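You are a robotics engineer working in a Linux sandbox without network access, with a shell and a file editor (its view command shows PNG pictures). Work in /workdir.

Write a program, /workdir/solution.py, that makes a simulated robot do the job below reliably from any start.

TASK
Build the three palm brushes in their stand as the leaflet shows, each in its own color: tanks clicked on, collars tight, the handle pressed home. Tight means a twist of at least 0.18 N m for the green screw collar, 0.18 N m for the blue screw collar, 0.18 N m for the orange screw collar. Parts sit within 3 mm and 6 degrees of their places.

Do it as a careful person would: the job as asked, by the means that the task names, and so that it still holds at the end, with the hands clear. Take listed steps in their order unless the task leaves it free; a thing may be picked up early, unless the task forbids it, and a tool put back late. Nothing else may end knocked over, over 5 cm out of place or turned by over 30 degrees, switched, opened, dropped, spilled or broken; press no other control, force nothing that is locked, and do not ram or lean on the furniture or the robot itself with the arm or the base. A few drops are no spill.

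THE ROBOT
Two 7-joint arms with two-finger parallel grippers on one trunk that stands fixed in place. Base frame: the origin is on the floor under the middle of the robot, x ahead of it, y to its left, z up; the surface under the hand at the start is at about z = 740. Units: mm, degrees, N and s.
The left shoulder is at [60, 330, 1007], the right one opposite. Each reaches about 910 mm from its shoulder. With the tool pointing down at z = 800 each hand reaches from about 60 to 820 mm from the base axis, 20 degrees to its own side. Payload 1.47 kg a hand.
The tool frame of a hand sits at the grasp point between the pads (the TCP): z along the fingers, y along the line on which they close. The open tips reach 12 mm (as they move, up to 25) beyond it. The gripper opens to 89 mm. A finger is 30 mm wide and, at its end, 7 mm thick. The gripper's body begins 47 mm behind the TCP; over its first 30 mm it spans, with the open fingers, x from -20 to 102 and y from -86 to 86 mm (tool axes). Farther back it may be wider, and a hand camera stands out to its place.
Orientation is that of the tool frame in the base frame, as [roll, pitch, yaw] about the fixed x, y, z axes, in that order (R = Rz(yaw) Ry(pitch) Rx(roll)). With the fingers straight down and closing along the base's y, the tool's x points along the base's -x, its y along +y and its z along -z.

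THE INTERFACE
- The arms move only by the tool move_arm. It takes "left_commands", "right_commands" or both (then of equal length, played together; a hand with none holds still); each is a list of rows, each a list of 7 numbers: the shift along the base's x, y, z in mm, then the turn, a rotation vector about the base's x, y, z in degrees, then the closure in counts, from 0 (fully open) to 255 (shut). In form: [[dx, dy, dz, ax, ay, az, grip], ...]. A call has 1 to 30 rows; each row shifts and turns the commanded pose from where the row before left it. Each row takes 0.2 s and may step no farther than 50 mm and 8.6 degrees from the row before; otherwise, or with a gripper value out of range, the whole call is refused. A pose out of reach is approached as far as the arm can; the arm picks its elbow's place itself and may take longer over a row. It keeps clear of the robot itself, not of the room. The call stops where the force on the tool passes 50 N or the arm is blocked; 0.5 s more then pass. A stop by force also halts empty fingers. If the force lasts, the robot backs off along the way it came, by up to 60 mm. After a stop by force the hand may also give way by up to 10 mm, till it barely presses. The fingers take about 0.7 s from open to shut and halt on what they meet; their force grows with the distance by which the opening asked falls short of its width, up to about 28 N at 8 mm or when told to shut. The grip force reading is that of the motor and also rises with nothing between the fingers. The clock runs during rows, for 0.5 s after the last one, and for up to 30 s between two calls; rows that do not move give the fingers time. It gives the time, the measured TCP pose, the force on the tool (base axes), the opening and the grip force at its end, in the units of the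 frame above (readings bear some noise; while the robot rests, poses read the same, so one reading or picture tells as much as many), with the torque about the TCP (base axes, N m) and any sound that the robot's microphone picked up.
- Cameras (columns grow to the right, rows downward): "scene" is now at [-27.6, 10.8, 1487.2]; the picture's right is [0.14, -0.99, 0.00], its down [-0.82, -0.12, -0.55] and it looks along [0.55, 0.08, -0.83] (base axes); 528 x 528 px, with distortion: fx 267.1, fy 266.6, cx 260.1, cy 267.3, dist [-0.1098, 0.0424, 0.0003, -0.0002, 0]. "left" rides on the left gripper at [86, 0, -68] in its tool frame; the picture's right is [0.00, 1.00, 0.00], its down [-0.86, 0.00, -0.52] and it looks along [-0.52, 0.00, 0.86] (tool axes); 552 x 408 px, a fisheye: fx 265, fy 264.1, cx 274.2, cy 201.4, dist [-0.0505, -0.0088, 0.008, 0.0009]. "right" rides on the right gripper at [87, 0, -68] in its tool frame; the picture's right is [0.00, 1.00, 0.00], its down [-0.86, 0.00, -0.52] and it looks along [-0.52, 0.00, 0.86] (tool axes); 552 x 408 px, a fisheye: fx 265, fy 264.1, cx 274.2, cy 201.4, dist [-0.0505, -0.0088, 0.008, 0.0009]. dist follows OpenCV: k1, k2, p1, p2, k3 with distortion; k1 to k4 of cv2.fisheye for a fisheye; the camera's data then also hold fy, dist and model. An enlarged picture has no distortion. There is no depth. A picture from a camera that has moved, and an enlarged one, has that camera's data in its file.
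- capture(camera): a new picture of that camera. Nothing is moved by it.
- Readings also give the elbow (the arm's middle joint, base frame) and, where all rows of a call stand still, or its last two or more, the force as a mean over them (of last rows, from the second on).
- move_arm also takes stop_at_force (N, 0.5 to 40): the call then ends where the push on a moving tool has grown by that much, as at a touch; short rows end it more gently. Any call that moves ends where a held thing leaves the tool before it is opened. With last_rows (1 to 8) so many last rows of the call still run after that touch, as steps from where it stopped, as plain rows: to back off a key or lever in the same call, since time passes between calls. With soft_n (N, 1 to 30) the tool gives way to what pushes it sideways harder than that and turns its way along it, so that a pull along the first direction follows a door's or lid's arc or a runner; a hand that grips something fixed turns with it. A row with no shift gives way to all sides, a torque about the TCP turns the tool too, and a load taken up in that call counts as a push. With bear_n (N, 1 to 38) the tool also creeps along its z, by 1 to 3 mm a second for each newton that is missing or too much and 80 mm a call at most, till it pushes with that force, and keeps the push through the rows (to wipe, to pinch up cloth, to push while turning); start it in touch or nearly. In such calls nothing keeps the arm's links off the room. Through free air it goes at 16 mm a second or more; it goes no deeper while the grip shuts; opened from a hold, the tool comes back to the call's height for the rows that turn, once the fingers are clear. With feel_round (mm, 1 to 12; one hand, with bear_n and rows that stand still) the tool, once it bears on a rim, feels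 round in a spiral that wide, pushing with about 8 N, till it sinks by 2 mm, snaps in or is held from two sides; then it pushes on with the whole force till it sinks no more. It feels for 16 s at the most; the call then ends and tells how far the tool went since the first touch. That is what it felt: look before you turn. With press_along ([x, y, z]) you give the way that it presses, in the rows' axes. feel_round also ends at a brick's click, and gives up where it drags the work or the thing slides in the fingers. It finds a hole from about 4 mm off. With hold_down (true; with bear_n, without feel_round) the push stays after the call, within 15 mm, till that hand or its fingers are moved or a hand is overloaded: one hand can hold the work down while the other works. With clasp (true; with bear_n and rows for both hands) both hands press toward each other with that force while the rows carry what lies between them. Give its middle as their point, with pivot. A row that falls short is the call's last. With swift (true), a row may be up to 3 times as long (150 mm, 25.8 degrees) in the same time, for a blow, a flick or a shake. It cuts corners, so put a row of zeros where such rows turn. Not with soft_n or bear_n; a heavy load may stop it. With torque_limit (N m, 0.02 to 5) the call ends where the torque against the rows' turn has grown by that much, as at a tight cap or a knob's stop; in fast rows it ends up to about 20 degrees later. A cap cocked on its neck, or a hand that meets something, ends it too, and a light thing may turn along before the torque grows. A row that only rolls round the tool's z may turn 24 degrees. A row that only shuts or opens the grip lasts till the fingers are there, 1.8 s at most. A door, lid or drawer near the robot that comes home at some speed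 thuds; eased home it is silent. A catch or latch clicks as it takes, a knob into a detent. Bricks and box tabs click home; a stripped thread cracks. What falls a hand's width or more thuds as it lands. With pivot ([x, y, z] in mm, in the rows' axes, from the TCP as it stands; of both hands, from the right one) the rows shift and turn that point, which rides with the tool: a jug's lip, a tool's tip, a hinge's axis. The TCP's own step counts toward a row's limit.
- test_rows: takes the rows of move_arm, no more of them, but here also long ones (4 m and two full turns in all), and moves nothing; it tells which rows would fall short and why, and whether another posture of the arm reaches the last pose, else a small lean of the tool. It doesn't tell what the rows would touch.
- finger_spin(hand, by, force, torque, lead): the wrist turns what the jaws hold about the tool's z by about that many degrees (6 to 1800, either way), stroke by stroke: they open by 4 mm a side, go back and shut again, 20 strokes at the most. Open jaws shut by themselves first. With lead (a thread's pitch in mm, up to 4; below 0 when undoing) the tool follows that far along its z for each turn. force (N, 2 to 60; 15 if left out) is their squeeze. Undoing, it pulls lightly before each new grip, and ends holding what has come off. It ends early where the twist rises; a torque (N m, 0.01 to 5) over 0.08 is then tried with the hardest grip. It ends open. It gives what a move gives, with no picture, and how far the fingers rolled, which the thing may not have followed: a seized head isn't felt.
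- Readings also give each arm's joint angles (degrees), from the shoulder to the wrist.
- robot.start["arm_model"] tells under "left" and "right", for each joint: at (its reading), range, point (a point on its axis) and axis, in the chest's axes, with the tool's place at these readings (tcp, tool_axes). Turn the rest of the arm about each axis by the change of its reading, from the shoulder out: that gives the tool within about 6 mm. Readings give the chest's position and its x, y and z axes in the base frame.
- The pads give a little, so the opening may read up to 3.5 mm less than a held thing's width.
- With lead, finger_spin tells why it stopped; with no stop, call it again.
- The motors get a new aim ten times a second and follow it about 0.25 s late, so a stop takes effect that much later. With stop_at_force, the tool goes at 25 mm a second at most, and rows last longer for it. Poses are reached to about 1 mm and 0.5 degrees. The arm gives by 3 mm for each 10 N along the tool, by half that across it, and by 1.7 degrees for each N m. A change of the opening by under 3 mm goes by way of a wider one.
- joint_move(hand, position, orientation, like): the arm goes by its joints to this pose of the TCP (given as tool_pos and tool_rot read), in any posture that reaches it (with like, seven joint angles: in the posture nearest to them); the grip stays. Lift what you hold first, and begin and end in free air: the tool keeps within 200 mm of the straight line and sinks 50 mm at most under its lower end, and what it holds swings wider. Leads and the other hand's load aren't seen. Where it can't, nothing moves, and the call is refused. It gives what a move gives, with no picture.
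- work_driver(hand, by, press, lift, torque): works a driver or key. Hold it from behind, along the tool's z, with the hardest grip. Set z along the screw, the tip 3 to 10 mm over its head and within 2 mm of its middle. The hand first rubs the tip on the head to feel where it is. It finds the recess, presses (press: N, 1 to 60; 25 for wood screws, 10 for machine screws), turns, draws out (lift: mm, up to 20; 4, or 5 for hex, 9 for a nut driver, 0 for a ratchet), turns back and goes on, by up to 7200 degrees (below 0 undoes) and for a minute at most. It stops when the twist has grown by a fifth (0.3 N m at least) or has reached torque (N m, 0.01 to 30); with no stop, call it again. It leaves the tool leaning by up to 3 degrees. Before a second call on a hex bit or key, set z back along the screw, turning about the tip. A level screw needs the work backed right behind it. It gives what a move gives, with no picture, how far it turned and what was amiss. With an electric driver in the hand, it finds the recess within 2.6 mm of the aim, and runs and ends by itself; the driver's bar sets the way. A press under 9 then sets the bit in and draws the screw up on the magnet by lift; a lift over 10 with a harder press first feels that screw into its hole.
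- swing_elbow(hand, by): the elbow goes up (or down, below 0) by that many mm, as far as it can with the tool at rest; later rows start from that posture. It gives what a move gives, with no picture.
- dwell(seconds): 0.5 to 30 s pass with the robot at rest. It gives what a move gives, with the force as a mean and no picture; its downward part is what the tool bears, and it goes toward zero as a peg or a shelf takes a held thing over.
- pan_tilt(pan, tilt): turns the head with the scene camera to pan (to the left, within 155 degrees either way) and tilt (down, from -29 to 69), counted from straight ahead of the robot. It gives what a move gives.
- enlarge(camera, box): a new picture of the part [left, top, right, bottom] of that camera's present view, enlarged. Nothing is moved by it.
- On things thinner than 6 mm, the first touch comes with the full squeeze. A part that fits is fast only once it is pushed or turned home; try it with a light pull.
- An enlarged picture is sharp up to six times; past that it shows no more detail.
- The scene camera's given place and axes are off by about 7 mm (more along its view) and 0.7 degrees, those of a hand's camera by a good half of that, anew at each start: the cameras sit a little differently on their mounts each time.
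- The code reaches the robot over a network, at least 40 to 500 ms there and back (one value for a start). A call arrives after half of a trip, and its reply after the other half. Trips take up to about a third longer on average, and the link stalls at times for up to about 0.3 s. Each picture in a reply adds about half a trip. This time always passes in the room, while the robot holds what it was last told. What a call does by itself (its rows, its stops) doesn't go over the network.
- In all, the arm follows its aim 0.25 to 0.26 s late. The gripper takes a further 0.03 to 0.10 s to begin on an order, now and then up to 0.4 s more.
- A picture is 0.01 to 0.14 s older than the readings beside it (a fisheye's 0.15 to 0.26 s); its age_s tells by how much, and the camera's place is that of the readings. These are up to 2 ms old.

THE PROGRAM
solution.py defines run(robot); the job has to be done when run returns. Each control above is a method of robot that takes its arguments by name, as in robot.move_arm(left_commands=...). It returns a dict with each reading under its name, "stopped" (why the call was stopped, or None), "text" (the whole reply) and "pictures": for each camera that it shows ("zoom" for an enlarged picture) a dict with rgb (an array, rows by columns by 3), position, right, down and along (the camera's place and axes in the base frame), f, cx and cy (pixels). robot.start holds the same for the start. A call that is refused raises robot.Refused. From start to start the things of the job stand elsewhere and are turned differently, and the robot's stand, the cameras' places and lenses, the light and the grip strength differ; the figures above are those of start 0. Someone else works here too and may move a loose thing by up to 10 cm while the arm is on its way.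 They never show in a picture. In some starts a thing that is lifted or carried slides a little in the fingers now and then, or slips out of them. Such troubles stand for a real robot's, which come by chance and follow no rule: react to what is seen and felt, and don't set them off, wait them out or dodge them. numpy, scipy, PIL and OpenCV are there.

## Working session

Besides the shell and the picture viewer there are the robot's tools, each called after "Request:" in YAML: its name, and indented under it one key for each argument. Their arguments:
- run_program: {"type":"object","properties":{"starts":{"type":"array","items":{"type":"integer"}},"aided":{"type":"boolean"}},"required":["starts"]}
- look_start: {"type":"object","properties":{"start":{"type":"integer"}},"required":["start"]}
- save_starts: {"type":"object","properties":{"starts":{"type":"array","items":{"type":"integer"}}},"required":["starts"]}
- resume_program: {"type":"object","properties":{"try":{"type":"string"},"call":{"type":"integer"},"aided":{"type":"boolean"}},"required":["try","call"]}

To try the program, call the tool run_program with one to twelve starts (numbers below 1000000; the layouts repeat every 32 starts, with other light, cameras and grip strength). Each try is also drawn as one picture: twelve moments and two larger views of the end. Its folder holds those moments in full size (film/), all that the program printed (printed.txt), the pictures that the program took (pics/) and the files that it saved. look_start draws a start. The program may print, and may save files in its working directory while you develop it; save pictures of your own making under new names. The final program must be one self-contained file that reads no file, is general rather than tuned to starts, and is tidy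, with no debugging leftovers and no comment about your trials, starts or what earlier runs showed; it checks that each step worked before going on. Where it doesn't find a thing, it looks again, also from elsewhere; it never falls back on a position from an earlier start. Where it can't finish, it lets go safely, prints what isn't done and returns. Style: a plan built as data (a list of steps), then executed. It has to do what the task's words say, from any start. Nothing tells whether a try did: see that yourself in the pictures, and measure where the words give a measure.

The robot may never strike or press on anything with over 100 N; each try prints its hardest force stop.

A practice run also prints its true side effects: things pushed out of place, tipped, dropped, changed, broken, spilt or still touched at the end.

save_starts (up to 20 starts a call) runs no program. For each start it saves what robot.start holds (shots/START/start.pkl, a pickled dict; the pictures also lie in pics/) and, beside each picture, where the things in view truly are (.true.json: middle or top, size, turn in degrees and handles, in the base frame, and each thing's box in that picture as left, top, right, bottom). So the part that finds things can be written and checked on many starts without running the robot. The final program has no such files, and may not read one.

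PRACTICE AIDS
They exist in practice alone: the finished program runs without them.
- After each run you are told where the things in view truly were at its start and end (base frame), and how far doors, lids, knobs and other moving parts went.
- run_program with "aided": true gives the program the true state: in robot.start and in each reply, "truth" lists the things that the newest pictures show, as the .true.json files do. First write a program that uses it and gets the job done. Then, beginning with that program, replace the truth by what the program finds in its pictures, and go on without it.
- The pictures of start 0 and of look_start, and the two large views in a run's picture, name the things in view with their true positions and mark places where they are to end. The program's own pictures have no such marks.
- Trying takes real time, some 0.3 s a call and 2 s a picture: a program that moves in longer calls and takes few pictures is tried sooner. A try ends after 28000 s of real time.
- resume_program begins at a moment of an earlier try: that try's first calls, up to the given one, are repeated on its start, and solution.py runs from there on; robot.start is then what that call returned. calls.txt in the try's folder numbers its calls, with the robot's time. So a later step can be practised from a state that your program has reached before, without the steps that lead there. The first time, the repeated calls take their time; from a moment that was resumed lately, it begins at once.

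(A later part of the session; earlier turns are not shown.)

```bash
cd /workdir && cat src/g_bench.py src/h_plan.py src/i_scout.py
```

```text
# ------------------------------------------------------------------ what stands where

STACK = ("head", "valve", "tank", "plunger", "button", "collar")
OWN_COLORS = {"valve": "red", "plunger": "white", "handle": "wood"}


def sight_lines(view, part):
    """Points between a camera and a part, off the part and off what it is stacked with."""
    points = np.linspace(part.corners[::37], view.camera.p, 40).reshape(-1, 3)
    points = points[norm((points - part.centre)[:, :2], axis=1) > 30]
    return np.c_[np.vstack([points, view.camera.p]), np.zeros(len(points) + 1)]


class Bench:
    """The stand, the leaflet and the parts, as they were last seen."""

    def __init__(self, stand, order, leaflet):
        self.stand, self.order, self.leaflet = stand, order, leaflet
        self.loose = []
        self.built = {}     # by kind and by the brush that it belongs to
        self.clicked = {}    # by brush, whether its tank is clicked on; None stands for the handle
        self.stops = []     # where parts have been set down on their way

    def unbuilt(self):
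        places = [*itertools.product(STACK, COLORS), ("handle", None)]
        return [(kind, OWN_COLORS.get(kind, brush)) for kind, brush in places if (kind, brush) not in self.built]

    def missing(self):
        return list((Counter(self.unbuilt()) - Counter((part.kind, part.color) for part in self.loose)).elements())

    def stack(self, brush):
        return [self.built[kind, brush] for kind in FITTINGS if (kind, brush) in self.built]

    def seat(self, kind, brush):
        """The part as it will sit when it has been put in."""
        if kind == "handle":
            place, axes = self.stand.out([SOCKET_X, 0, 0]), self.stand.R @ spin(UP * 90)
        else:
            wide = [part for part in self.stack(brush)[:STACK.index(kind)] if part.shape.radius > 20]
            place, axes = wide[-1].centre if wide else self.seat_centre(brush), self.stand.R
        return Part(kind, OWN_COLORS.get(kind, brush), Frame([*place[:2], FITTINGS[kind].seat], axes))

    def seat_centre(self, brush):
        return self.stand.out(seat_place(brush, self.order))

    def move_stand(self, frame):
        stand = Stand(frame, self.stand.home)
        self.built = {place: part.at(stand @ self.stand.inverse() @ part.frame) for place, part in self.built.items()}
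        self.stand = stand

    def grounds(self):
        return [Block(self.stand.frame_of(surface) @ Frame([*surface.centre, surface.top - 20]), (*surface.half, 20))
                for surface in (TABLE, BOARD, PLATE)]

    def things(self, without=None):
        """All that stands on the ground, as obstacles."""
        width, height = LEAFLET_SIZE
        blocks = [Block(self.leaflet @ Frame([15, 0, height / 2]), (21, width / 2 + 8, height / 2 + 10))]
        blocks += [Block(frame @ Frame([x, y, top - 15]), (radius, 15))
                   for frame, posts in ((self.stand, RINGS), (self.stand.home, HOLDERS)) for x, y, radius, top in posts]
        blocks += [block for part in self.loose if part is not without for block in part.blocks(3)]
        return blocks + [block for part in self.built.values() for block in part.blocks()]

    def blocks(self, without=None):
        return self.grounds() + self.things(without)

    def hide_in(self, view, target=None):
        """Leave all that is known out of a view, except for a target and what lies behind it."""
        width, height = LEAFLET_SIZE
        face = self.leaflet.out(lattice([0], np.linspace(-0.5, 0.5, 22) * width, np.linspace(0, height, 16))[:, :3])
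        others = [part for part in [*self.loose, *self.built.values()] if part is not target]
        behind = np.zeros_like(view.hidden)
        for hull, blocks in [(face, self.things()[:1])] + [piece for part in others for piece in part.pieces()]:
            hull = hull[view.camera.into(hull)[:, 2] > 30]
            if len(hull) > 2:
                in_front = target is None or clearance(blocks, BASE, sight_lines(view, target), 1) < 0
                cover(view.hidden if in_front else behind, view.project(hull), 255, 2)
        if target is not None:
            cover(behind, view.project(target.corners), 0, int(12 * view.scale(target.centre)))
            view.hidden |= behind

    def free_spots(self, near, count=10):
        """Level places with room round them, the best first."""
        grid = self.stand.home.out(lattice(range(-165, 100, 20), range(-300, 520, 20), [BOARD_Z + 8])[:, :3])
        room = np.min([block.distance(grid) for block in self.things()], axis=0)
        spots = []
        used = sum(norm(grid - stop, axis=1) < 50 for stop in self.stops[-3:-1])
        for i in np.argsort(0.12 * norm(grid - near, axis=1) - np.minimum(room, 100) + 20 * used):
            grounds = grounds_near(self.stand, grid[i], 42)
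            if (room[i] > 42 and grounds in ([BOARD_Z], [TABLE_Z]) and len(spots) < count
                    and all(norm(grid[i] - spot) > 50 for spot in spots)):
                spots.append(vec(*grid[i, :2], grounds[0]))
        return spots
# ------------------------------------------------------------------ choosing grasps and placings

# What a grasp can be good for, with the cost of the detour that this means.
PURPOSES = {"seat": 0, "upright": 100, "lying": 200}
SKEWS = (0, 15, -15, 25, 30, -30, 35, -45, 45, -55, 60, -60, 75, -75, 90, -90, 120, -120, 125, -145, 150, -150)
LIFT, LEAST_GAP, MOST_LEAN = 28.0, 1.2, 66.0

Grasp = namedtuple("Grasp", "cost arm tool width opening blind")  # blind: the camera sees badly from its standoff
Placing = namedtuple("Placing", "purpose goal tool route")


def skewed(skew):
    """Tool axes in a part's frame: the fingers close across its axis and lean against it by skew."""
    return spin([0, skew, 0]) @ downward(0)


@lru_cache(None)
def holds(kind, band, skew, purpose):
    """Where the TCP may lie in a part's frame for a grasp, and what each falls short by; the best first."""
    shape, fitting, axes, tip = SHAPES[kind], FITTINGS[kind], skewed(skew), tip_reach(band.width)
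    middle = UP * (band.low + band.high) / 2
    places = middle - lattice(np.arange(-16, 17, 2), [0], tip - np.arange(-8, 21, 0.75))[:, :3] @ axes.T

    def on_pad(points, side, end):
        x, _, z = np.moveaxis((points - places[:, None]) @ axes, 2, 0)
        return (np.abs(x) < PAD_HALF_WIDTH + side) & (z < tip + end) & (z > tip - PAD_LENGTH + 6), x, tip - z

    touch, across, depth = on_pad(UP * np.arange(band.low + 0.25, band.high, 0.5)[:, None], -3, -0.8)
    length = touch.sum(axis=1) / 2
    across, depth = (np.sum(values * touch, axis=1) / np.maximum(2 * length, 1) for values in (across, depth))
    lack = 40 / (np.minimum(length, 16) + 1) + 0.3 * np.abs(across) + 0.1 * np.abs(depth - 16)
    wider = shape.edges[np.abs(shape.edges[:, 1]) > band.width / 2 + 0.5, :3]
    good = (length >= 2.5) & ~on_pad(wider, 1, 0.9)[0].any(axis=1)
    x, _, z = np.moveaxis(places[:, None] + vec([-PAD_HALF_WIDTH, 0, tip], [PAD_HALF_WIDTH, 0, tip]) @ axes.T, 2, 0)
    above = {"seat": z - fitting.free + fitting.drop, "upright": z, "lying": x * np.sign(skew) + shape.radius}
    good &= above[purpose].min(axis=1) > LEAST_GAP + 0.6
    order = np.argsort(lack[good])
    return places[good][order], lack[good][order]


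def end_frames(purpose, shape, seat):
    """The ways a part may be turned when it is put down for a purpose."""
    tips = [spin([0, 90, 0]), spin([0, -90, 0])] if purpose == "lying" else [np.eye(3)]
    return [spin(UP * yaw) @ seat.frame.R @ tip for yaw in range(0, 360, 15 if shape.round else 180) for tip in tips]


def room_for(blocks, tool, width, opening):
    """How much room the hand has to come, to close and to lift; or to set down, to open and to leave."""
    shut, wide = hand_balls(width), hand_balls(opening)
    return min([clearance(blocks, tool.shifted(-back * tool.axis), wide, 14) for back in (0, 15, 38, STANDOFF)]
               + [clearance(blocks, tool.shifted(UP * up), shut, 14) for up in (0, LIFT / 2, LIFT)])


class Planner:
    """Finds how a part can get to its seat, if need be by way of a stop on the board."""

    def __init__(self, bench, arms, seat):
        self.bench, self.arms, self.seat = bench, arms, seat
        self.can_seat = lru_cache(None)(self.can_seat)

    def others(self, arm):
        return [block for other in self.arms if other is not arm for block in other.blocks()]

    def can_seat(self, arm, band, skew):
        places, _ = holds(self.seat.kind, band, skew, "seat")
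        grip, blocks = Frame(places[0], skewed(skew)), self.bench.blocks()
        release = self.seat.frame.p + UP * self.seat.fitting.drop
        tools = [Frame(release, axes) @ grip for axes in end_frames("seat", self.seat.shape, self.seat)]
        return any(room_for(blocks, tool, band.width, band.width + 10) > 0
                   and arm.reaches(tool.shifted(UP * 60), tool, standoff(tool))
                   for tool in sorted(tools, key=arm.effort))

    def options(self, part, purposes):
        """Hand, axes and purpose of every grasp to be thought of, each with the least that it costs."""
        part = part.facing(np.cross(UP, part.frame.axis) if 1 < part.tilt < 179 else level(90))
        for turn, skew in itertools.product(range(0, 360, 15 if part.shape.round else 180), SKEWS):
            frame = part.frame @ Frame(np.zeros(3), spin(UP * turn))
            tool = Frame(part.centre, frame.R @ skewed(skew))
            if angle(tool.axis, -UP) > MOST_LEAN:
                continue
            for arm in self.arms:
                effort = arm.effort(tool) + 0.02 * norm(arm.aim.p - tool.p)
                for purpose, band in itertools.product(purposes, part.fitting.bands):
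                    last_lean = skew - np.sign(skew) * 90 if purpose == "lying" else skew
                    if -62 < last_lean < 37 and (skew or purpose != "lying"):
                        yield PURPOSES[purpose] + 0.6 * abs(last_lean) + effort, arm, frame, skew, band, purpose

    def grasps(self, part, purposes=tuple(PURPOSES)):
        """The grasps that are possible, the best first."""
        things = nearby(self.bench.things(part), part.centre, 350)
        blocks = self.bench.grounds() + things
        close = nearby(blocks, part.centre, part.shape.bound + 45)
        waiting = []
        for cost, arm, frame, skew, band, purpose in sorted(self.options(part, purposes), key=lambda way: way[0]):
            while waiting and waiting[0].cost <= cost + 3:
                yield waiting.pop(0)
            places, lacks = holds(part.kind, band, skew, purpose)
            if len(places) == 0 or purpose == "seat" and not self.can_seat(arm, band, skew):
                continue
            axes, places = frame.R @ skewed(skew), frame.out(places)
            for opening in band.width + vec(20, 9):
                tips = np.vstack([lattice(np.linspace(-1, 1, 5) * PAD_HALF_WIDTH, vec(w, w + 14, -w, -w - 14) / 2,
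                                          [tip_reach(w)]) for w in (band.width, opening)])[:, :3] @ axes.T
                gaps = np.min([block.distance(places[:, None] + tips).min(axis=1) for block in close]
                              + [np.full(len(places), 3.0)], axis=0)
                best = np.argmin(lacks - gaps + 1000 * (gaps < LEAST_GAP))
                tool = Frame(places[best], axes)
                if (gaps[best] >= LEAST_GAP and room_for(blocks, tool, band.width, opening) >= LEAST_GAP - 0.1
                        and arm.reaches(standoff(tool), tool, tool.shifted(UP * LIFT))):
                    camera = standoff(tool).out(arm.mount.p)
                    gaze = np.linspace([*camera, 0], [*part.centre, 12], 12)[:-2]
                    blind = clearance(things, BASE, gaze) < 0 or angle(camera - part.centre, UP) > 62
                    cost += (lacks[best] + 1.2 * (14 - room_for(things, tool, band.width, opening))
                             + 0.5 * (band.width + 20 - opening) + 20 * blind
                             + 40 * (not arm.reaches(standoff(tool), tool, at_ease=True)))
                    waiting.append(Grasp(cost, arm, tool, band.width, opening, blind))
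                    waiting.sort(key=lambda grasp: grasp.cost)
                    break
        yield from waiting

    def goals(self, arm, purpose):
        """The ways the part in a hand may end for a purpose, each with its cost."""
        load = arm.load
        spots = [self.seat.frame.p] if purpose == "seat" else self.bench.free_spots(self.seat.centre)
        for (rank, spot), axes in itertools.product(enumerate(spots), end_frames(purpose, load.shape, self.seat)):
            goal = load.at(Frame(spot, axes))
            goal = goal.shifted(UP * load.fitting.drop if purpose == "seat" else spot - [*goal.centre[:2], goal.bottom])
            averted = angle(goal.frame.axis, -level(arm.bearing(spot)))     # it will be taken from its top end
            yield 6 * rank + 0.5 * averted * (purpose == "lying"), goal

    def placings(self, arm):
        """Where and how the part in this hand can be put, the best first."""
        load, blocks, width = arm.load, self.bench.blocks(), arm.opening

        def possible(purpose, goal, tool, rise):
            return (angle(tool.axis, -UP) <= MOST_LEAN and room_for(blocks, tool, width, width + 10) >= 0
                    and clearance(blocks, tool, HAND_BODY) >= 4
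                    and arm.reaches(tool.shifted(UP * rise), tool, standoff(tool))
                    and (purpose != "lying" or any(self.grasps(goal, ("seat", "upright")))))

        for purpose in PURPOSES:
            rise = LIFT + (load.fitting.mouth - load.fitting.seat) * (purpose == "seat")
            ways = [(cost, goal, goal.frame @ load.frame.inverse()) for cost, goal in self.goals(arm, purpose)]
            ways.sort(key=lambda way: way[0] + arm.effort(way[2]))
            for by_joints in (False, True):
                for _, goal, tool in itertools.islice((way for way in ways if possible(purpose, *way[1:], rise)), 6):
                    route = arm.route(tool.shifted(UP * rise), blocks + self.others(arm),
                                      then=(tool, standoff(tool)), by_joints=by_joints)
                    if route:
                        yield Placing(purpose, goal, tool, route)

    def endwise(self, part):
        """Grasps on the two ends of a lying part, good only for moving it."""
        length, blocks = part.shape.height, self.bench.blocks(part)
        middle = vec(*part.centre[:2], part.bottom + 2 + tip_reach(length))
        arms = sorted(self.arms, key=lambda arm: norm(middle - arm.shoulder)) * (abs(part.tilt - 90) < 20)
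        for across, arm, turn in itertools.product((0, 4, -4, 8, -8, 11, -11), arms, (90, -90)):
            tool = Frame(middle, downward(heading(part.frame.axis) + turn)) @ Frame([across, 0, 0])
            if room_for(blocks, tool, length, length + 12) >= 0.5 and arm.reaches(standoff(tool), tool):
                yield Grasp(0, arm, tool, length, length + 12, False)
# ------------------------------------------------------------------ looking around

GAZE = vec(-0.36, 0, 0.933)     # from a hand's camera past its fingers, in the tool's axes
NEAR_TILES = [(0, 0), (0, 330), (0, -330)]
FAR_TILES = [(0, 660), (280, 380), (280, -330), (280, 700)]
SWEEP = sorted(itertools.product((-140, 60, 240), range(-330, 700, 190)), key=lambda place: norm(place))
# For the left hand: its yaw and lean, its camera's distance, and how far left of the middle seat it aims.
CALIBRATION_VIEWS = ((75, 0, 250, 70), (90, 0, 165, 0), (0, 0, 200, -60), (-90, 0, 165, 0), (-100, 0, 250, -50),
                     (-60, 30, 240, 0), (0, 0, 200, 70))


class Scout:
    """Finds and measures things with the three cameras, and keeps the bench up to date."""

    def __init__(self, link, arms):
        self.link, self.arms = link, arms
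        self.head = Eye(link, "scene", link.robot.start["pictures"]["scene"])
        self.bench = None
        self.mirages = []   # sightings that a close look did not bear out

    def obstacles(self, arm):
        unknown = [Block(Frame([700, 0, TABLE_Z]), (500, 900, 150))]
        others = [block for other in self.arms if other is not arm for block in other.blocks()]
        return (self.bench.blocks() if self.bench else unknown) + others

    def park(self, *arms):
        for arm in arms:
            for _ in range(4):
                if norm(arm.aim.p - arm.rest.p) < 20:
                    break
                route = arm.route(arm.rest, self.obstacles(arm))
                if route:
                    arm.travel(route, still=0)
                else:
                    arm.shift(UP * 40, step=5, stop_at_force=8)
            else:
                raise Trouble(f"the {arm.side} hand has no clear way to its rest")

    def make_way(self, arm):
        self.park(*(other for other in self.arms if other is not arm))

    def from_head(self, point, radius):
        return self.head.look(Eye.given(self.head.lens), point, radius)

    def hover(self, arm, point, distance, yaws, lean=0.0):
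        """Bring a hand's camera over a point, at the first of these yaws that it can take."""
        self.make_way(arm)
        for stretch, yaw in itertools.product((0, 12, 25, 40), yaws):
            axes = spin(level(arm.bearing(point) - 90) * stretch) @ downward(yaw, lean, yaw)
            goal = Frame(point - axes @ (arm.mount.p + distance * GAZE), axes)
            route = arm.reaches(goal) and arm.route(goal, self.obstacles(arm), FULL_OPENING)
            if route:
                arm.set_opening(FULL_OPENING)
                arm.travel(route)
                return True
        return False

    def hovering(self, point, distance, sides=3):
        """Gives the nearer arm each time it has its camera over a point, from another side."""
        arm = min(self.arms, key=lambda arm: norm(point - arm.shoulder) + 0.3 * norm(point - arm.aim.p))
        for turn in (0, 100, -100)[:sides]:
            if self.hover(arm, point, distance, arm.bearing(point) + turn + vec(0, 45, -45)):
                yield arm

    def find_stand(self):
        self.park(*self.arms)
        for gaze in (None, (0, 52), (25, 48), (-25, 48)):
            if gaze:
                self.link("pan_tilt", pan=gaze[0], tilt=gaze[1])
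                self.head.lens = self.link("capture", camera="scene")["pictures"]["scene"]
            for y in (0, 280, -280):
                view = self.from_head(vec(530, y, PLATE_Z), 240)
                view.gains = rough_gains(view)
                stand, order = stand_in(view) or (None, None)
                if stand:
                    self.head.gains = grey_gains(view, stand)
                    leaflet = leaflet_in(self.from_head(stand.out([200, 0, PLATE_Z]), 420), stand)
                    if leaflet:
                        self.bench = Bench(stand, order, leaflet)
                        self.bench.loose = self.handle_in(self.from_head(stand.out(HANDLE_HOME), 240))
                        return
        raise Trouble("the stand and its leaflet were not found")

    def calibrate(self, side):
        arm, bench = next(arm for arm in self.arms if arm.side == side), self.bench
        eye, middle = arm.eye, bench.stand.out([0, 0, PLATE_Z])
        eye.correction, eye.offset = BASE, np.zeros(3)
        views, tools = [], []
        for yaw, lean, distance, y in np.multiply(CALIBRATION_VIEWS, [arm.outward, 1, 1, arm.outward]):
            if self.hover(arm, bench.stand.out([0, y, PLATE_Z]), distance, [yaw], lean):
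                views.append(arm.look(middle, 115))
                tools.append(arm.tool)
        if len(views) < 5:
            raise Trouble(f"the {side} hand cannot view the stand")
        eye.offset = solve_offset(tools, [view.camera for view in views])
        eye.gains = np.median([grey_gains(view, bench.stand) for view in views], axis=0)
        for view in views:
            view.camera, view.gains = view.camera.shifted(eye.offset), eye.gains
        eye.correction, bench.stand = solve_camera(views, bench.stand, bench.order, 4, 20)

    def calibrate_head(self):
        bench = self.bench
        self.park(*self.arms)
        self.head.correction = BASE
        view = self.from_head(bench.stand.out([0, 0, PLATE_Z]), 240)
        self.head.correction, _ = solve_camera([view], bench.stand, bench.order, 8, 0.05)
        bench.loose = []
        bench.leaflet = leaflet_in(self.from_head(bench.stand.out([200, 0, PLATE_Z]), 420), bench.stand) or bench.leaflet

    def handle_in(self, view):
        """The handle in its holders, as a list of one or of none."""
        home = self.bench.stand.home @ Frame(HANDLE_HOME)
        handle = max((track(view, Part("handle", "wood", home @ Frame(np.zeros(3), spin([lean, 0, 0]))), 12,
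                            lambda part: (part.frame.p - home.p) / vec(3, 3, 0.5)) for lean in (-6, -3, 0, 3, 6)),
                     key=lambda part: part.score)
        return [handle] if handle.score > 0.3 else []

    def add_missing(self, views, least):
        """Take the missing parts that these views show into the bench's list. Gives them."""
        bench = self.bench
        for view in views:
            bench.hide_in(view)
        found = parts_in(views, [want for want in bench.missing() if want[0] != "handle"], bench.stand)
        found = [part for part in found if part.score > least and not any(map(part.overlaps, bench.loose))]
        bench.loose += found
        return found

    def search_round(self, point, radius, distance, sides=1):
        return any(self.add_missing([arm.look(point, radius)], LIKELY) for arm in self.hovering(point, distance, sides))

    def survey(self):
        """Find the missing parts: from the head and, where that misses or doubts one, from close by."""
        bench = self.bench
        for tiles in (NEAR_TILES, FAR_TILES):
            if not bench.missing():
                return
            self.park(*self.arms)
            if ("handle", "wood") in bench.missing():
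                bench.loose += self.handle_in(self.from_head(bench.stand.home.out(HANDLE_HOME) + UP * 65, 140))
            for part in self.add_missing([self.from_head(bench.stand.out([*tile, PLATE_Z]), 240) for tile in tiles], SEEN):
                if part.score < LIKELY or part.tilt > 5 or any(map(part.overlaps, self.mirages)):
                    bench.loose.remove(part)
                    self.search_round(part.centre, 75, 220, sides=2)
        for place in SWEEP:
            if bench.missing():
                self.search_round(bench.stand.out([*place, BOARD_Z]), 160, 300)

    def examine(self, arm, part):
        """Measure a loose part from where the hand is; it may have been moved."""
        bench = self.bench
        for radius in (part.shape.bound + 30, 150):
            view = arm.look(part.centre, radius)
            bench.hide_in(view, part)
            if part.shape.round:
                raised = part.bottom if part.bottom > PLATE_Z + 3 else 0
                found = [search(view, part.kind, part.color, view.project(part.centre), bench.stand, raised)]
                if found[0].score < SURE:
                    found += parts_in([view], [(part.kind, part.color)], bench.stand)
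            else:
                found = self.handle_in(view)
            found = max(found, key=lambda part: part.score, default=None)
            if found and found.score > (LIKELY if part.shape.round else 0.4):
                bench.loose[bench.loose.index(part)] = found
                return found
        bench.loose.remove(part)
        self.mirages.append(part)
        raise Trouble(f"the {part} is not where it was")

    def seated(self, arm, seat):
        """The part as a hand's camera sees it in its seat, or None if it does not sit there."""
        view = arm.look(seat.centre, seat.shape.bound + 22)
        self.bench.hide_in(view, seat)
        part = track(view, seat.showing_from(seat.fitting.shows), 4, pointing(UP, 1.5), bottom_at(seat.bottom))
        free = fit(view, part, pointing(UP, 6), bottom_at(seat.bottom, 5), reaches=(2, 1.2, 0.7, 0.5))
        level_enough = free.tilt < 4.5 or seat.shape.radius < 10
        if (part.score > 0.45 and norm(part.centre - seat.centre) < 4 and level_enough
                and abs(free.centre[2] - seat.centre[2]) < 3):
            return seat.shifted((part.centre - seat.centre) * [1, 1, 0])
        return None

    def follow_stand(self):
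        """Measure the stand again, by its outline: it is loose and may have been moved."""
        bench, flat = self.bench, (pointing(UP, 0.05), bottom_at(BOARD_Z, 0.02))
        for arm in self.hovering(bench.stand.out([0, 0, PLATE_Z]), 330):
            known = Part("stand", "white", bench.stand.shifted(UP * BOARD_Z), shows_from=0)
            view = arm.look(known.centre, 165)
            bench.hide_in(view)
            found = track(view, known, 10, *flat)
            if found.score > LIKELY:
                if norm(found.corners - known.corners, axis=1).max() > 0.9:
                    bench.move_stand(found.frame)
                return
            view = arm.look(known.centre, 260)
            small = coarse(view, known.shape, known.centre)
            starts = [known.at(known.frame @ Frame([x, y, 0], spin(UP * turn))) for turn in range(-15, 16, 3)
                      for x, y in itertools.product((-90, -30, 30, 90), repeat=2)]
            found = max((best_shift(small, start, 35) for start in starts), key=lambda part: part.score)
            found = track(view, found, 5, *flat)
            if found.score > 0.4:
                bench.move_stand(found.frame)
        raise Trouble("the stand is not seen well")

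    def look_at_seat(self, seat):
        sightings = (self.seated(arm, seat) for arm in self.hovering(seat.centre, 190 + seat.shape.height / 2))
        return next(filter(None, sightings), None)

    def inspect(self, brush):
        """See how far a brush is really built, and whether its next part lies askew on it."""
        bench = self.bench
        for kind in STACK[len(bench.stack(brush))::-1] if brush else ["handle"]:
            known = bench.built.pop((kind, brush), None)
            part = self.look_at_seat(known or bench.seat(kind, brush))
            if part:
                bench.built[kind, brush] = part
                return
            seat = bench.seat(kind, brush)
            if brush and (kind, seat.color) in bench.missing() and self.find_askew(seat):
                return

    def find_askew(self, seat):
        """Whether a part is found on its seat without sitting in it; it then counts as loose."""
        for arm in self.hovering(seat.centre, 200, sides=2):
            view = arm.look(seat.centre, seat.shape.bound + 30)
            self.bench.hide_in(view, seat)
            part = max((search(view, seat.kind, seat.color, view.project(seat.centre + UP * up), self.bench.stand,
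                               seat.bottom + up) for up in (0, seat.fitting.mouth - seat.bottom)),
                       key=lambda part: part.score)
            if part.score > LIKELY and part.bottom > seat.bottom - 4:
                self.bench.loose.append(part)
                return True
        return False
```

Request:
run_program:
  starts: [0,11,13,3,10,5]
  aided: true

```text
start 0: the program ran to its end; ended at 974 s after 681 calls; force stops 0; side effects: none; picture: runs/022_start0/film.png
truly, at the start (base frame, mm): green brush head middle [538.0, 224.0, 770.0], turned 96.0 degrees; soap valve middle [378.0, 51.0, 763.0], turned -29.0 degrees; soap plunger middle [434.0, -307.0, 772.0], turned 177.0 degrees; green push button middle [396.0, -193.0, 761.0], turned 85.0 degrees; blue brush head middle [603.0, 371.0, 770.0], turned 65.0 degrees; soap valve middle [664.0, 25.0, 763.0], turned 57.0 degrees; soap plunger middle [437.0, -243.0, 772.0], turned 21.0 degrees; blue push button middle [567.0, -236.0, 761.0], turned 171.0 degrees; orange brush head middle [428.0, 190.0, 770.0], turned 26.0 degrees; soap valve middle [417.0, -147.0, 763.0], turned -32.0 degrees; soap plunger middle [432.0, 3.0, 772.0], turned -56.0 degrees; orange push button middle [618.0, -347.0, 757.0], turned 52.0 degrees; green soap tank middle [387.0, 423.0, 776.0], turned 48.0 degrees; green screw collar middle [679.0, -128.0, 759.0], turned -55.0 degrees; blue soap tank middle [444.0, 498.0, 764.0], turned 130.0 degrees; blue screw collar middle [520.0, -150.0, 760.0], turned -90.0 degrees
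truly, at the end (base frame, mm): green brush head middle [559.0, 130.0, 780.0], turned 17.0 degrees; soap valve middle [559.0, 45.0, 793.0], turned -91.0 degrees; green push button middle [559.0, 130.0, 849.0], turned 47.0 degrees; blue brush head middle [559.0, 45.0, 780.0], turned -23.0 degrees; soap valve middle [559.0, 130.0, 793.0], turned -7.0 degrees; soap plunger middle [558.0, 45.0, 826.0], turned -70.0 degrees; blue push button middle [559.0, 46.0, 849.0], turned -157.0 degrees; orange brush head middle [558.0, -40.0, 780.0], turned -62.0 degrees; soap valve middle [559.0, -39.0, 793.0], turned -91.0 degrees; soap plunger middle [559.0, 130.0, 826.0], turned -105.0 degrees; orange push button middle [558.0, -39.0, 849.0], turned 61.0 degrees; green soap tank middle [559.0, 130.0, 816.0], turned -45.0 degrees; green screw collar middle [559.0, 130.0, 838.0], turned 86.0 degrees; blue soap tank middle [559.0, 45.0, 816.0], turned 62.0 degrees; blue screw collar middle [559.0, 45.0, 838.0], turned 37.0 degrees; orange soap tank middle [558.0, -40.0, 816.0], turned 48.0 degrees
All three brushes are built and the handle is home.

start 11: the program ran to its end; ended at 1245 s after 812 calls; force stops 0; side effects: none; picture: runs/022_start11/film.png
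truly, at the start (base frame, mm): green brush head middle [566.0, 113.0, 770.0], turned -91.0 degrees; soap valve middle [321.0, 377.0, 763.0], turned -170.0 degrees; soap plunger middle [279.0, -166.0, 772.0], turned 31.0 degrees; green push button middle [253.0, -230.0, 756.0], turned -33.0 degrees; blue brush head middle [374.0, 0.0, 770.0], turned -95.0 degrees; soap valve middle [589.0, 24.0, 747.0], turned 89.0 degrees; soap plunger middle [392.0, -246.0, 772.0], turned 59.0 degrees; blue push button middle [571.0, -331.0, 761.0], turned 15.0 degrees; orange brush head middle [279.0, 190.0, 770.0], turned 93.0 degrees; soap valve middle [283.0, -15.0, 763.0], turned -68.0 degrees; soap plunger middle [581.0, -147.0, 760.0], turned -88.0 degrees; orange push button middle [566.0, -63.0, 761.0], turned 112.0 degrees; green soap tank middle [384.0, 367.0, 776.0], turned -47.0 degrees; green screw collar middle [258.0, -114.0, 758.0], turned 92.0 degrees; blue soap tank middle [494.0, 475.0, 764.0], turned -65.0 degrees; blue screw collar middle [390.0, -188.0, 760.0], turned -75.0 degrees
truly, at the end (base frame, mm): green brush head middle [458.0, 82.0, 780.0], turned -173.0 degrees; soap valve middle [458.0, -4.0, 793.0], turned 61.0 degrees; soap plunger middle [459.0, -4.0, 826.0], turned 6.0 degrees; green push button middle [458.0, 83.0, 849.0], turned -50.0 degrees; blue brush head middle [459.0, -4.0, 780.0], turned -171.0 degrees; soap valve middle [589.0, 17.0, 751.0], turned -14.0 degrees; soap plunger middle [392.0, -246.0, 772.0], turned 59.0 degrees; blue push button middle [459.0, -4.0, 849.0], turned -3.0 degrees; orange brush head middle [458.0, -90.0, 780.0], turned 78.0 degrees; soap valve middle [458.0, 83.0, 793.0], turned -149.0 degrees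; soap plunger middle [458.0, 82.0, 826.0], turned -160.0 degrees; orange push button middle [514.0, 215.0, 761.0], turned 111.0 degrees; green soap tank middle [458.0, 82.0, 816.0], turned -158.0 degrees; green screw collar middle [458.0, 82.0, 838.0], turned 165.0 degrees; blue soap tank middle [459.0, -4.0, 816.0], turned 113.0 degrees; blue screw collar middle [459.0, -4.0, 838.0], turned 19.0 degrees
carry the red valve: the left hand did not arrive: stopped in row 5 (left hand): the held thing left the tool; the commanded pose is now the measured one
put in the valve of the green brush: the red valve slipped out
put in the valve of the orange brush: there is no way to grasp the red valve
put in the valve of the orange brush: there is no way to grasp the red valve
put in the valve of the orange brush: there is no way to grasp the red valve
put in the valve of the orange brush: there is no way to grasp the red valve
put in the valve of the orange brush: there is no way to grasp the red valve
put in the valve of the orange brush: there is no way to grasp the red valve
put in the tank of the blue brush: the right hand met something
Not done: put in the valve of the orange brush; put in the tank of the orange brush; click on the orange tank; put in the plunger of the orange brush; put in the button of the orange brush; put in the collar of the orange brush; screw down the orange collar; tighten the orange collar; check the brushes; put in the handle; press the handle home; check the handle

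start 13: the program ran to its end; ended at 1297 s after 752 calls; force stops 0; side effects: none; picture: runs/022_start13/film.png
truly, at the start (base frame, mm): green brush head middle [306.0, 300.0, 770.0], turned 73.0 degrees; soap valve middle [249.0, 62.0, 747.0], turned 90.0 degrees; soap plunger middle [273.0, -1.0, 772.0], turned 35.0 degrees; green push button middle [452.0, -261.0, 761.0], turned 76.0 degrees; blue brush head middle [360.0, 379.0, 770.0], turned -13.0 degrees; soap valve middle [462.0, 181.0, 763.0], turned 55.0 degrees; soap plunger middle [516.0, 154.0, 772.0], turned 100.0 degrees; blue push button middle [394.0, -194.0, 761.0], turned -37.0 degrees; orange brush head middle [363.0, 83.0, 770.0], turned 4.0 degrees; soap valve middle [370.0, -134.0, 763.0], turned -76.0 degrees; soap plunger middle [595.0, -15.0, 752.0], turned -73.0 degrees; orange push button middle [288.0, -280.0, 761.0], turned 125.0 degrees; green soap tank middle [528.0, 256.0, 776.0], turned 11.0 degrees; green screw collar middle [574.0, -202.0, 760.0], turned -5.0 degrees; blue soap tank middle [493.0, 368.0, 776.0], turned 34.0 degrees; blue screw collar middle [598.0, -339.0, 754.0], turned 5.0 degrees
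truly, at the end (base frame, mm): green brush head middle [460.0, 80.0, 780.0], turned -34.0 degrees; soap valve middle [459.0, -92.0, 793.0], turned 132.0 degrees; soap plunger middle [459.0, -5.0, 826.0], turned -12.0 degrees; green push button middle [460.0, 80.0, 849.0], turned 29.0 degrees; blue brush head middle [460.0, -4.0, 780.0], turned -117.0 degrees; soap valve middle [460.0, 80.0, 793.0], turned -34.0 degrees; soap plunger middle [460.0, 81.0, 826.0], turned 11.0 degrees; blue push button middle [459.0, -5.0, 849.0], turned -86.0 degrees; orange brush head middle [460.0, -92.0, 780.0], turned -124.0 degrees; soap valve middle [459.0, -5.0, 793.0], turned -127.0 degrees; soap plunger middle [460.0, -92.0, 826.0], turned -178.0 degrees; orange push button middle [459.0, -92.0, 849.0], turned 56.0 degrees; green soap tank middle [460.0, 80.0, 816.0], turned -81.0 degrees; green screw collar middle [460.0, 80.0, 838.0], turned 117.0 degrees; blue soap tank middle [460.0, -4.0, 816.0], turned -73.0 degrees; blue screw collar middle [460.0, -4.0, 838.0], turned 158.0 degrees
All three brushes are built and the handle is home.

start 3: the program ran to its end; ended at 1024 s after 697 calls; force stops 0; side effects: none; picture: runs/022_start3/film.png
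truly, at the start (base frame, mm): green brush head middle [402.0, 260.0, 770.0], turned 13.0 degrees; soap valve middle [350.0, -41.0, 751.0], turned -12.0 degrees; soap plunger middle [619.0, 202.0, 772.0], turned -38.0 degrees; green push button middle [681.0, -148.0, 758.0], turned 61.0 degrees; blue brush head middle [686.0, 170.0, 767.0], turned -94.0 degrees; soap valve middle [387.0, -236.0, 763.0], turned 167.0 degrees; soap plunger middle [489.0, 137.0, 772.0], turned -81.0 degrees; blue push button middle [591.0, -400.0, 756.0], turned 180.0 degrees; orange brush head middle [608.0, 332.0, 770.0], turned -172.0 degrees; soap valve middle [695.0, -49.0, 751.0], turned -44.0 degrees; soap plunger middle [356.0, 86.0, 760.0], turned -151.0 degrees; orange push button middle [401.0, -191.0, 761.0], turned 12.0 degrees; green soap tank middle [429.0, 469.0, 764.0], turned 158.0 degrees; green screw collar middle [577.0, -222.0, 760.0], turned -5.0 degrees; blue soap tank middle [415.0, 117.0, 776.0], turned -154.0 degrees; blue screw collar middle [474.0, -88.0, 760.0], turned -1.0 degrees
truly, at the end (base frame, mm): green brush head middle [559.0, 80.0, 780.0], turned -71.0 degrees; soap valve middle [559.0, -6.0, 793.0], turned -85.0 degrees; soap plunger middle [559.0, -5.0, 826.0], turned -109.0 degrees; green push button middle [559.0, 80.0, 849.0], turned 24.0 degrees; blue brush head middle [559.0, -6.0, 780.0], turned 162.0 degrees; soap plunger middle [559.0, 80.0, 826.0], turned -144.0 degrees; blue push button middle [559.0, -6.0, 849.0], turned -179.0 degrees; orange brush head middle [559.0, -91.0, 780.0], turned 84.0 degrees; soap valve middle [559.0, 80.0, 793.0], turned -100.0 degrees; soap plunger middle [560.0, -91.0, 826.0], turned 156.0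 degrees; orange push button middle [560.0, -91.0, 849.0], turned -47.0 degrees; green soap tank middle [559.0, 80.0, 816.0], turned 177.0 degrees; green screw collar middle [559.0, 80.0, 838.0], turned 136.0 degrees; blue soap tank middle [559.0, -5.0, 816.0], turned 148.0 degrees; blue screw collar middle [559.0, -5.0, 838.0], turned 112.0 degrees; orange soap tank middle [559.0, -91.0, 816.0], turned 176.0 degrees
carry the green tank: joint_move was refused: it found no way there; nothing moved
put in the tank of the green brush: there is no place for the green tank
All three brushes are built and the handle is home.

start 10: the program ran to its end; ended at 1192 s after 833 calls; force stops 0; side effects: none; picture: runs/022_start10/film.png
truly, at the start (base frame, mm): green brush head middle [369.0, -30.0, 770.0], turned 101.0 degrees; soap valve middle [312.0, 183.0, 763.0], turned -111.0 degrees; soap plunger middle [314.0, -238.0, 772.0], turned 138.0 degrees; green push button middle [369.0, -129.0, 761.0], turned -135.0 degrees; blue brush head middle [347.0, 238.0, 770.0], turned -82.0 degrees; soap valve middle [320.0, 303.0, 763.0], turned -78.0 degrees; soap plunger middle [246.0, -283.0, 760.0], turned 46.0 degrees; blue push button middle [250.0, -224.0, 755.0], turned -147.0 degrees; orange brush head middle [523.0, 129.0, 770.0], turned -160.0 degrees; soap valve middle [300.0, -292.0, 763.0], turned -88.0 degrees; soap plunger middle [258.0, 103.0, 760.0], turned -72.0 degrees; orange push button middle [258.0, -92.0, 758.0], turned 66.0 degrees; green soap tank middle [603.0, 277.0, 769.0], turned 18.0 degrees; green screw collar middle [304.0, -367.0, 760.0], turned -140.0 degrees; blue soap tank middle [463.0, 419.0, 764.0],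 turned -34.0 degrees; blue screw collar middle [488.0, -256.0, 760.0], turned -98.0 degrees
truly, at the end (base frame, mm): green brush head middle [460.0, 31.0, 780.0], turned 41.0 degrees; soap valve middle [460.0, 31.0, 793.0], turned 142.0 degrees; soap plunger middle [460.0, -56.0, 826.0], turned 87.0 degrees; green push button middle [460.0, 31.0, 849.0], turned 177.0 degrees; blue brush head middle [459.0, -56.0, 780.0], turned 178.0 degrees; soap valve middle [459.0, -141.0, 793.0], turned -163.0 degrees; blue push button middle [460.0, -56.0, 849.0], turned 117.0 degrees; orange brush head middle [459.0, -141.0, 780.0], turned 85.0 degrees; soap valve middle [459.0, -56.0, 793.0], turned -134.0 degrees; soap plunger middle [460.0, 31.0, 826.0], turned -147.0 degrees; orange push button middle [460.0, -141.0, 849.0], turned -84.0 degrees; green soap tank middle [460.0, 31.0, 816.0], turned -69.0 degrees; green screw collar middle [460.0, 31.0, 838.0], turned -2.0 degrees; blue soap tank middle [459.0, -56.0, 816.0], turned 133.0 degrees; blue screw collar middle [459.0, -56.0, 838.0], turned 7.0 degrees; orange soap tank middle [459.0, -141.0, 816.0], turned 168.0 degrees
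carry the blue head: the left hand did not arrive: stopped in row 3 (left hand): the held thing left the tool; the commanded pose is now the measured one
put in the head of the blue brush: the blue head slipped out
put in the valve of the green brush: the red valve does not go down
put in the button of the blue brush: the left hand did not arrive: out of reach
All three brushes are built and the handle is home.

start 5: the program ran to its end; ended at 1053 s after 681 calls; force stops 0; side effects: none; picture: runs/022_start5/film.png
truly, at the start (base frame, mm): green brush head middle [585.0, 337.0, 770.0], turned 97.0 degrees; soap valve middle [396.0, 183.0, 763.0], turned -85.0 degrees; soap plunger middle [455.0, 192.0, 772.0], turned 22.0 degrees; green push button middle [535.0, -195.0, 761.0], turned 112.0 degrees; blue brush head middle [656.0, 200.0, 770.0], turned 134.0 degrees; soap valve middle [652.0, -55.0, 763.0], turned -142.0 degrees; soap plunger middle [582.0, -258.0, 772.0], turned -171.0 degrees; blue push button middle [347.0, -135.0, 755.0], turned -102.0 degrees; orange brush head middle [517.0, 233.0, 770.0], turned 122.0 degrees; soap valve middle [444.0, 64.0, 763.0], turned -77.0 degrees; soap plunger middle [483.0, -60.0, 772.0], turned 155.0 degrees; orange push button middle [413.0, -329.0, 761.0], turned 44.0 degrees; green soap tank middle [714.0, 53.0, 764.0], turned -92.0 degrees; green screw collar middle [674.0, -215.0, 760.0], turned -71.0 degrees; blue soap tank middle [385.0, 283.0, 776.0], turned -76.0 degrees; blue screw collar middle [642.0, -355.0, 760.0], turned 10.0 degrees
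truly, at the end (base frame, mm): green brush head middle [560.0, 81.0, 780.0], turned 7.0 degrees; soap valve middle [560.0, -91.0, 793.0], turned -163.0 degrees; soap plunger middle [560.0, 81.0, 826.0], turned -56.0 degrees; green push button middle [559.0, 80.0, 849.0], turned 80.0 degrees; blue brush head middle [560.0, -5.0, 780.0], turned 63.0 degrees; soap valve middle [559.0, -5.0, 793.0], turned 163.0 degrees; soap plunger middle [559.0, -91.0, 826.0], turned 138.0 degrees; blue push button middle [560.0, -5.0, 849.0], turned -177.0 degrees; orange brush head middle [560.0, -91.0, 780.0], turned 31.0 degrees; soap valve middle [560.0, 81.0, 793.0], turned -138.0 degrees; soap plunger middle [560.0, -5.0, 826.0], turned 113.0 degrees; orange push button middle [560.0, -91.0, 849.0], turned -4.0 degrees; green soap tank middle [560.0, 81.0, 816.0], turned 66.0 degrees; green screw collar middle [560.0, 81.0, 838.0], turned 52.0 degrees; blue soap tank middle [560.0, -5.0, 816.0], turned -162.0 degrees; blue screw collar middle [560.0, -5.0, 838.0], turned -160.0 degrees
All three brushes are built and the handle is home.
```

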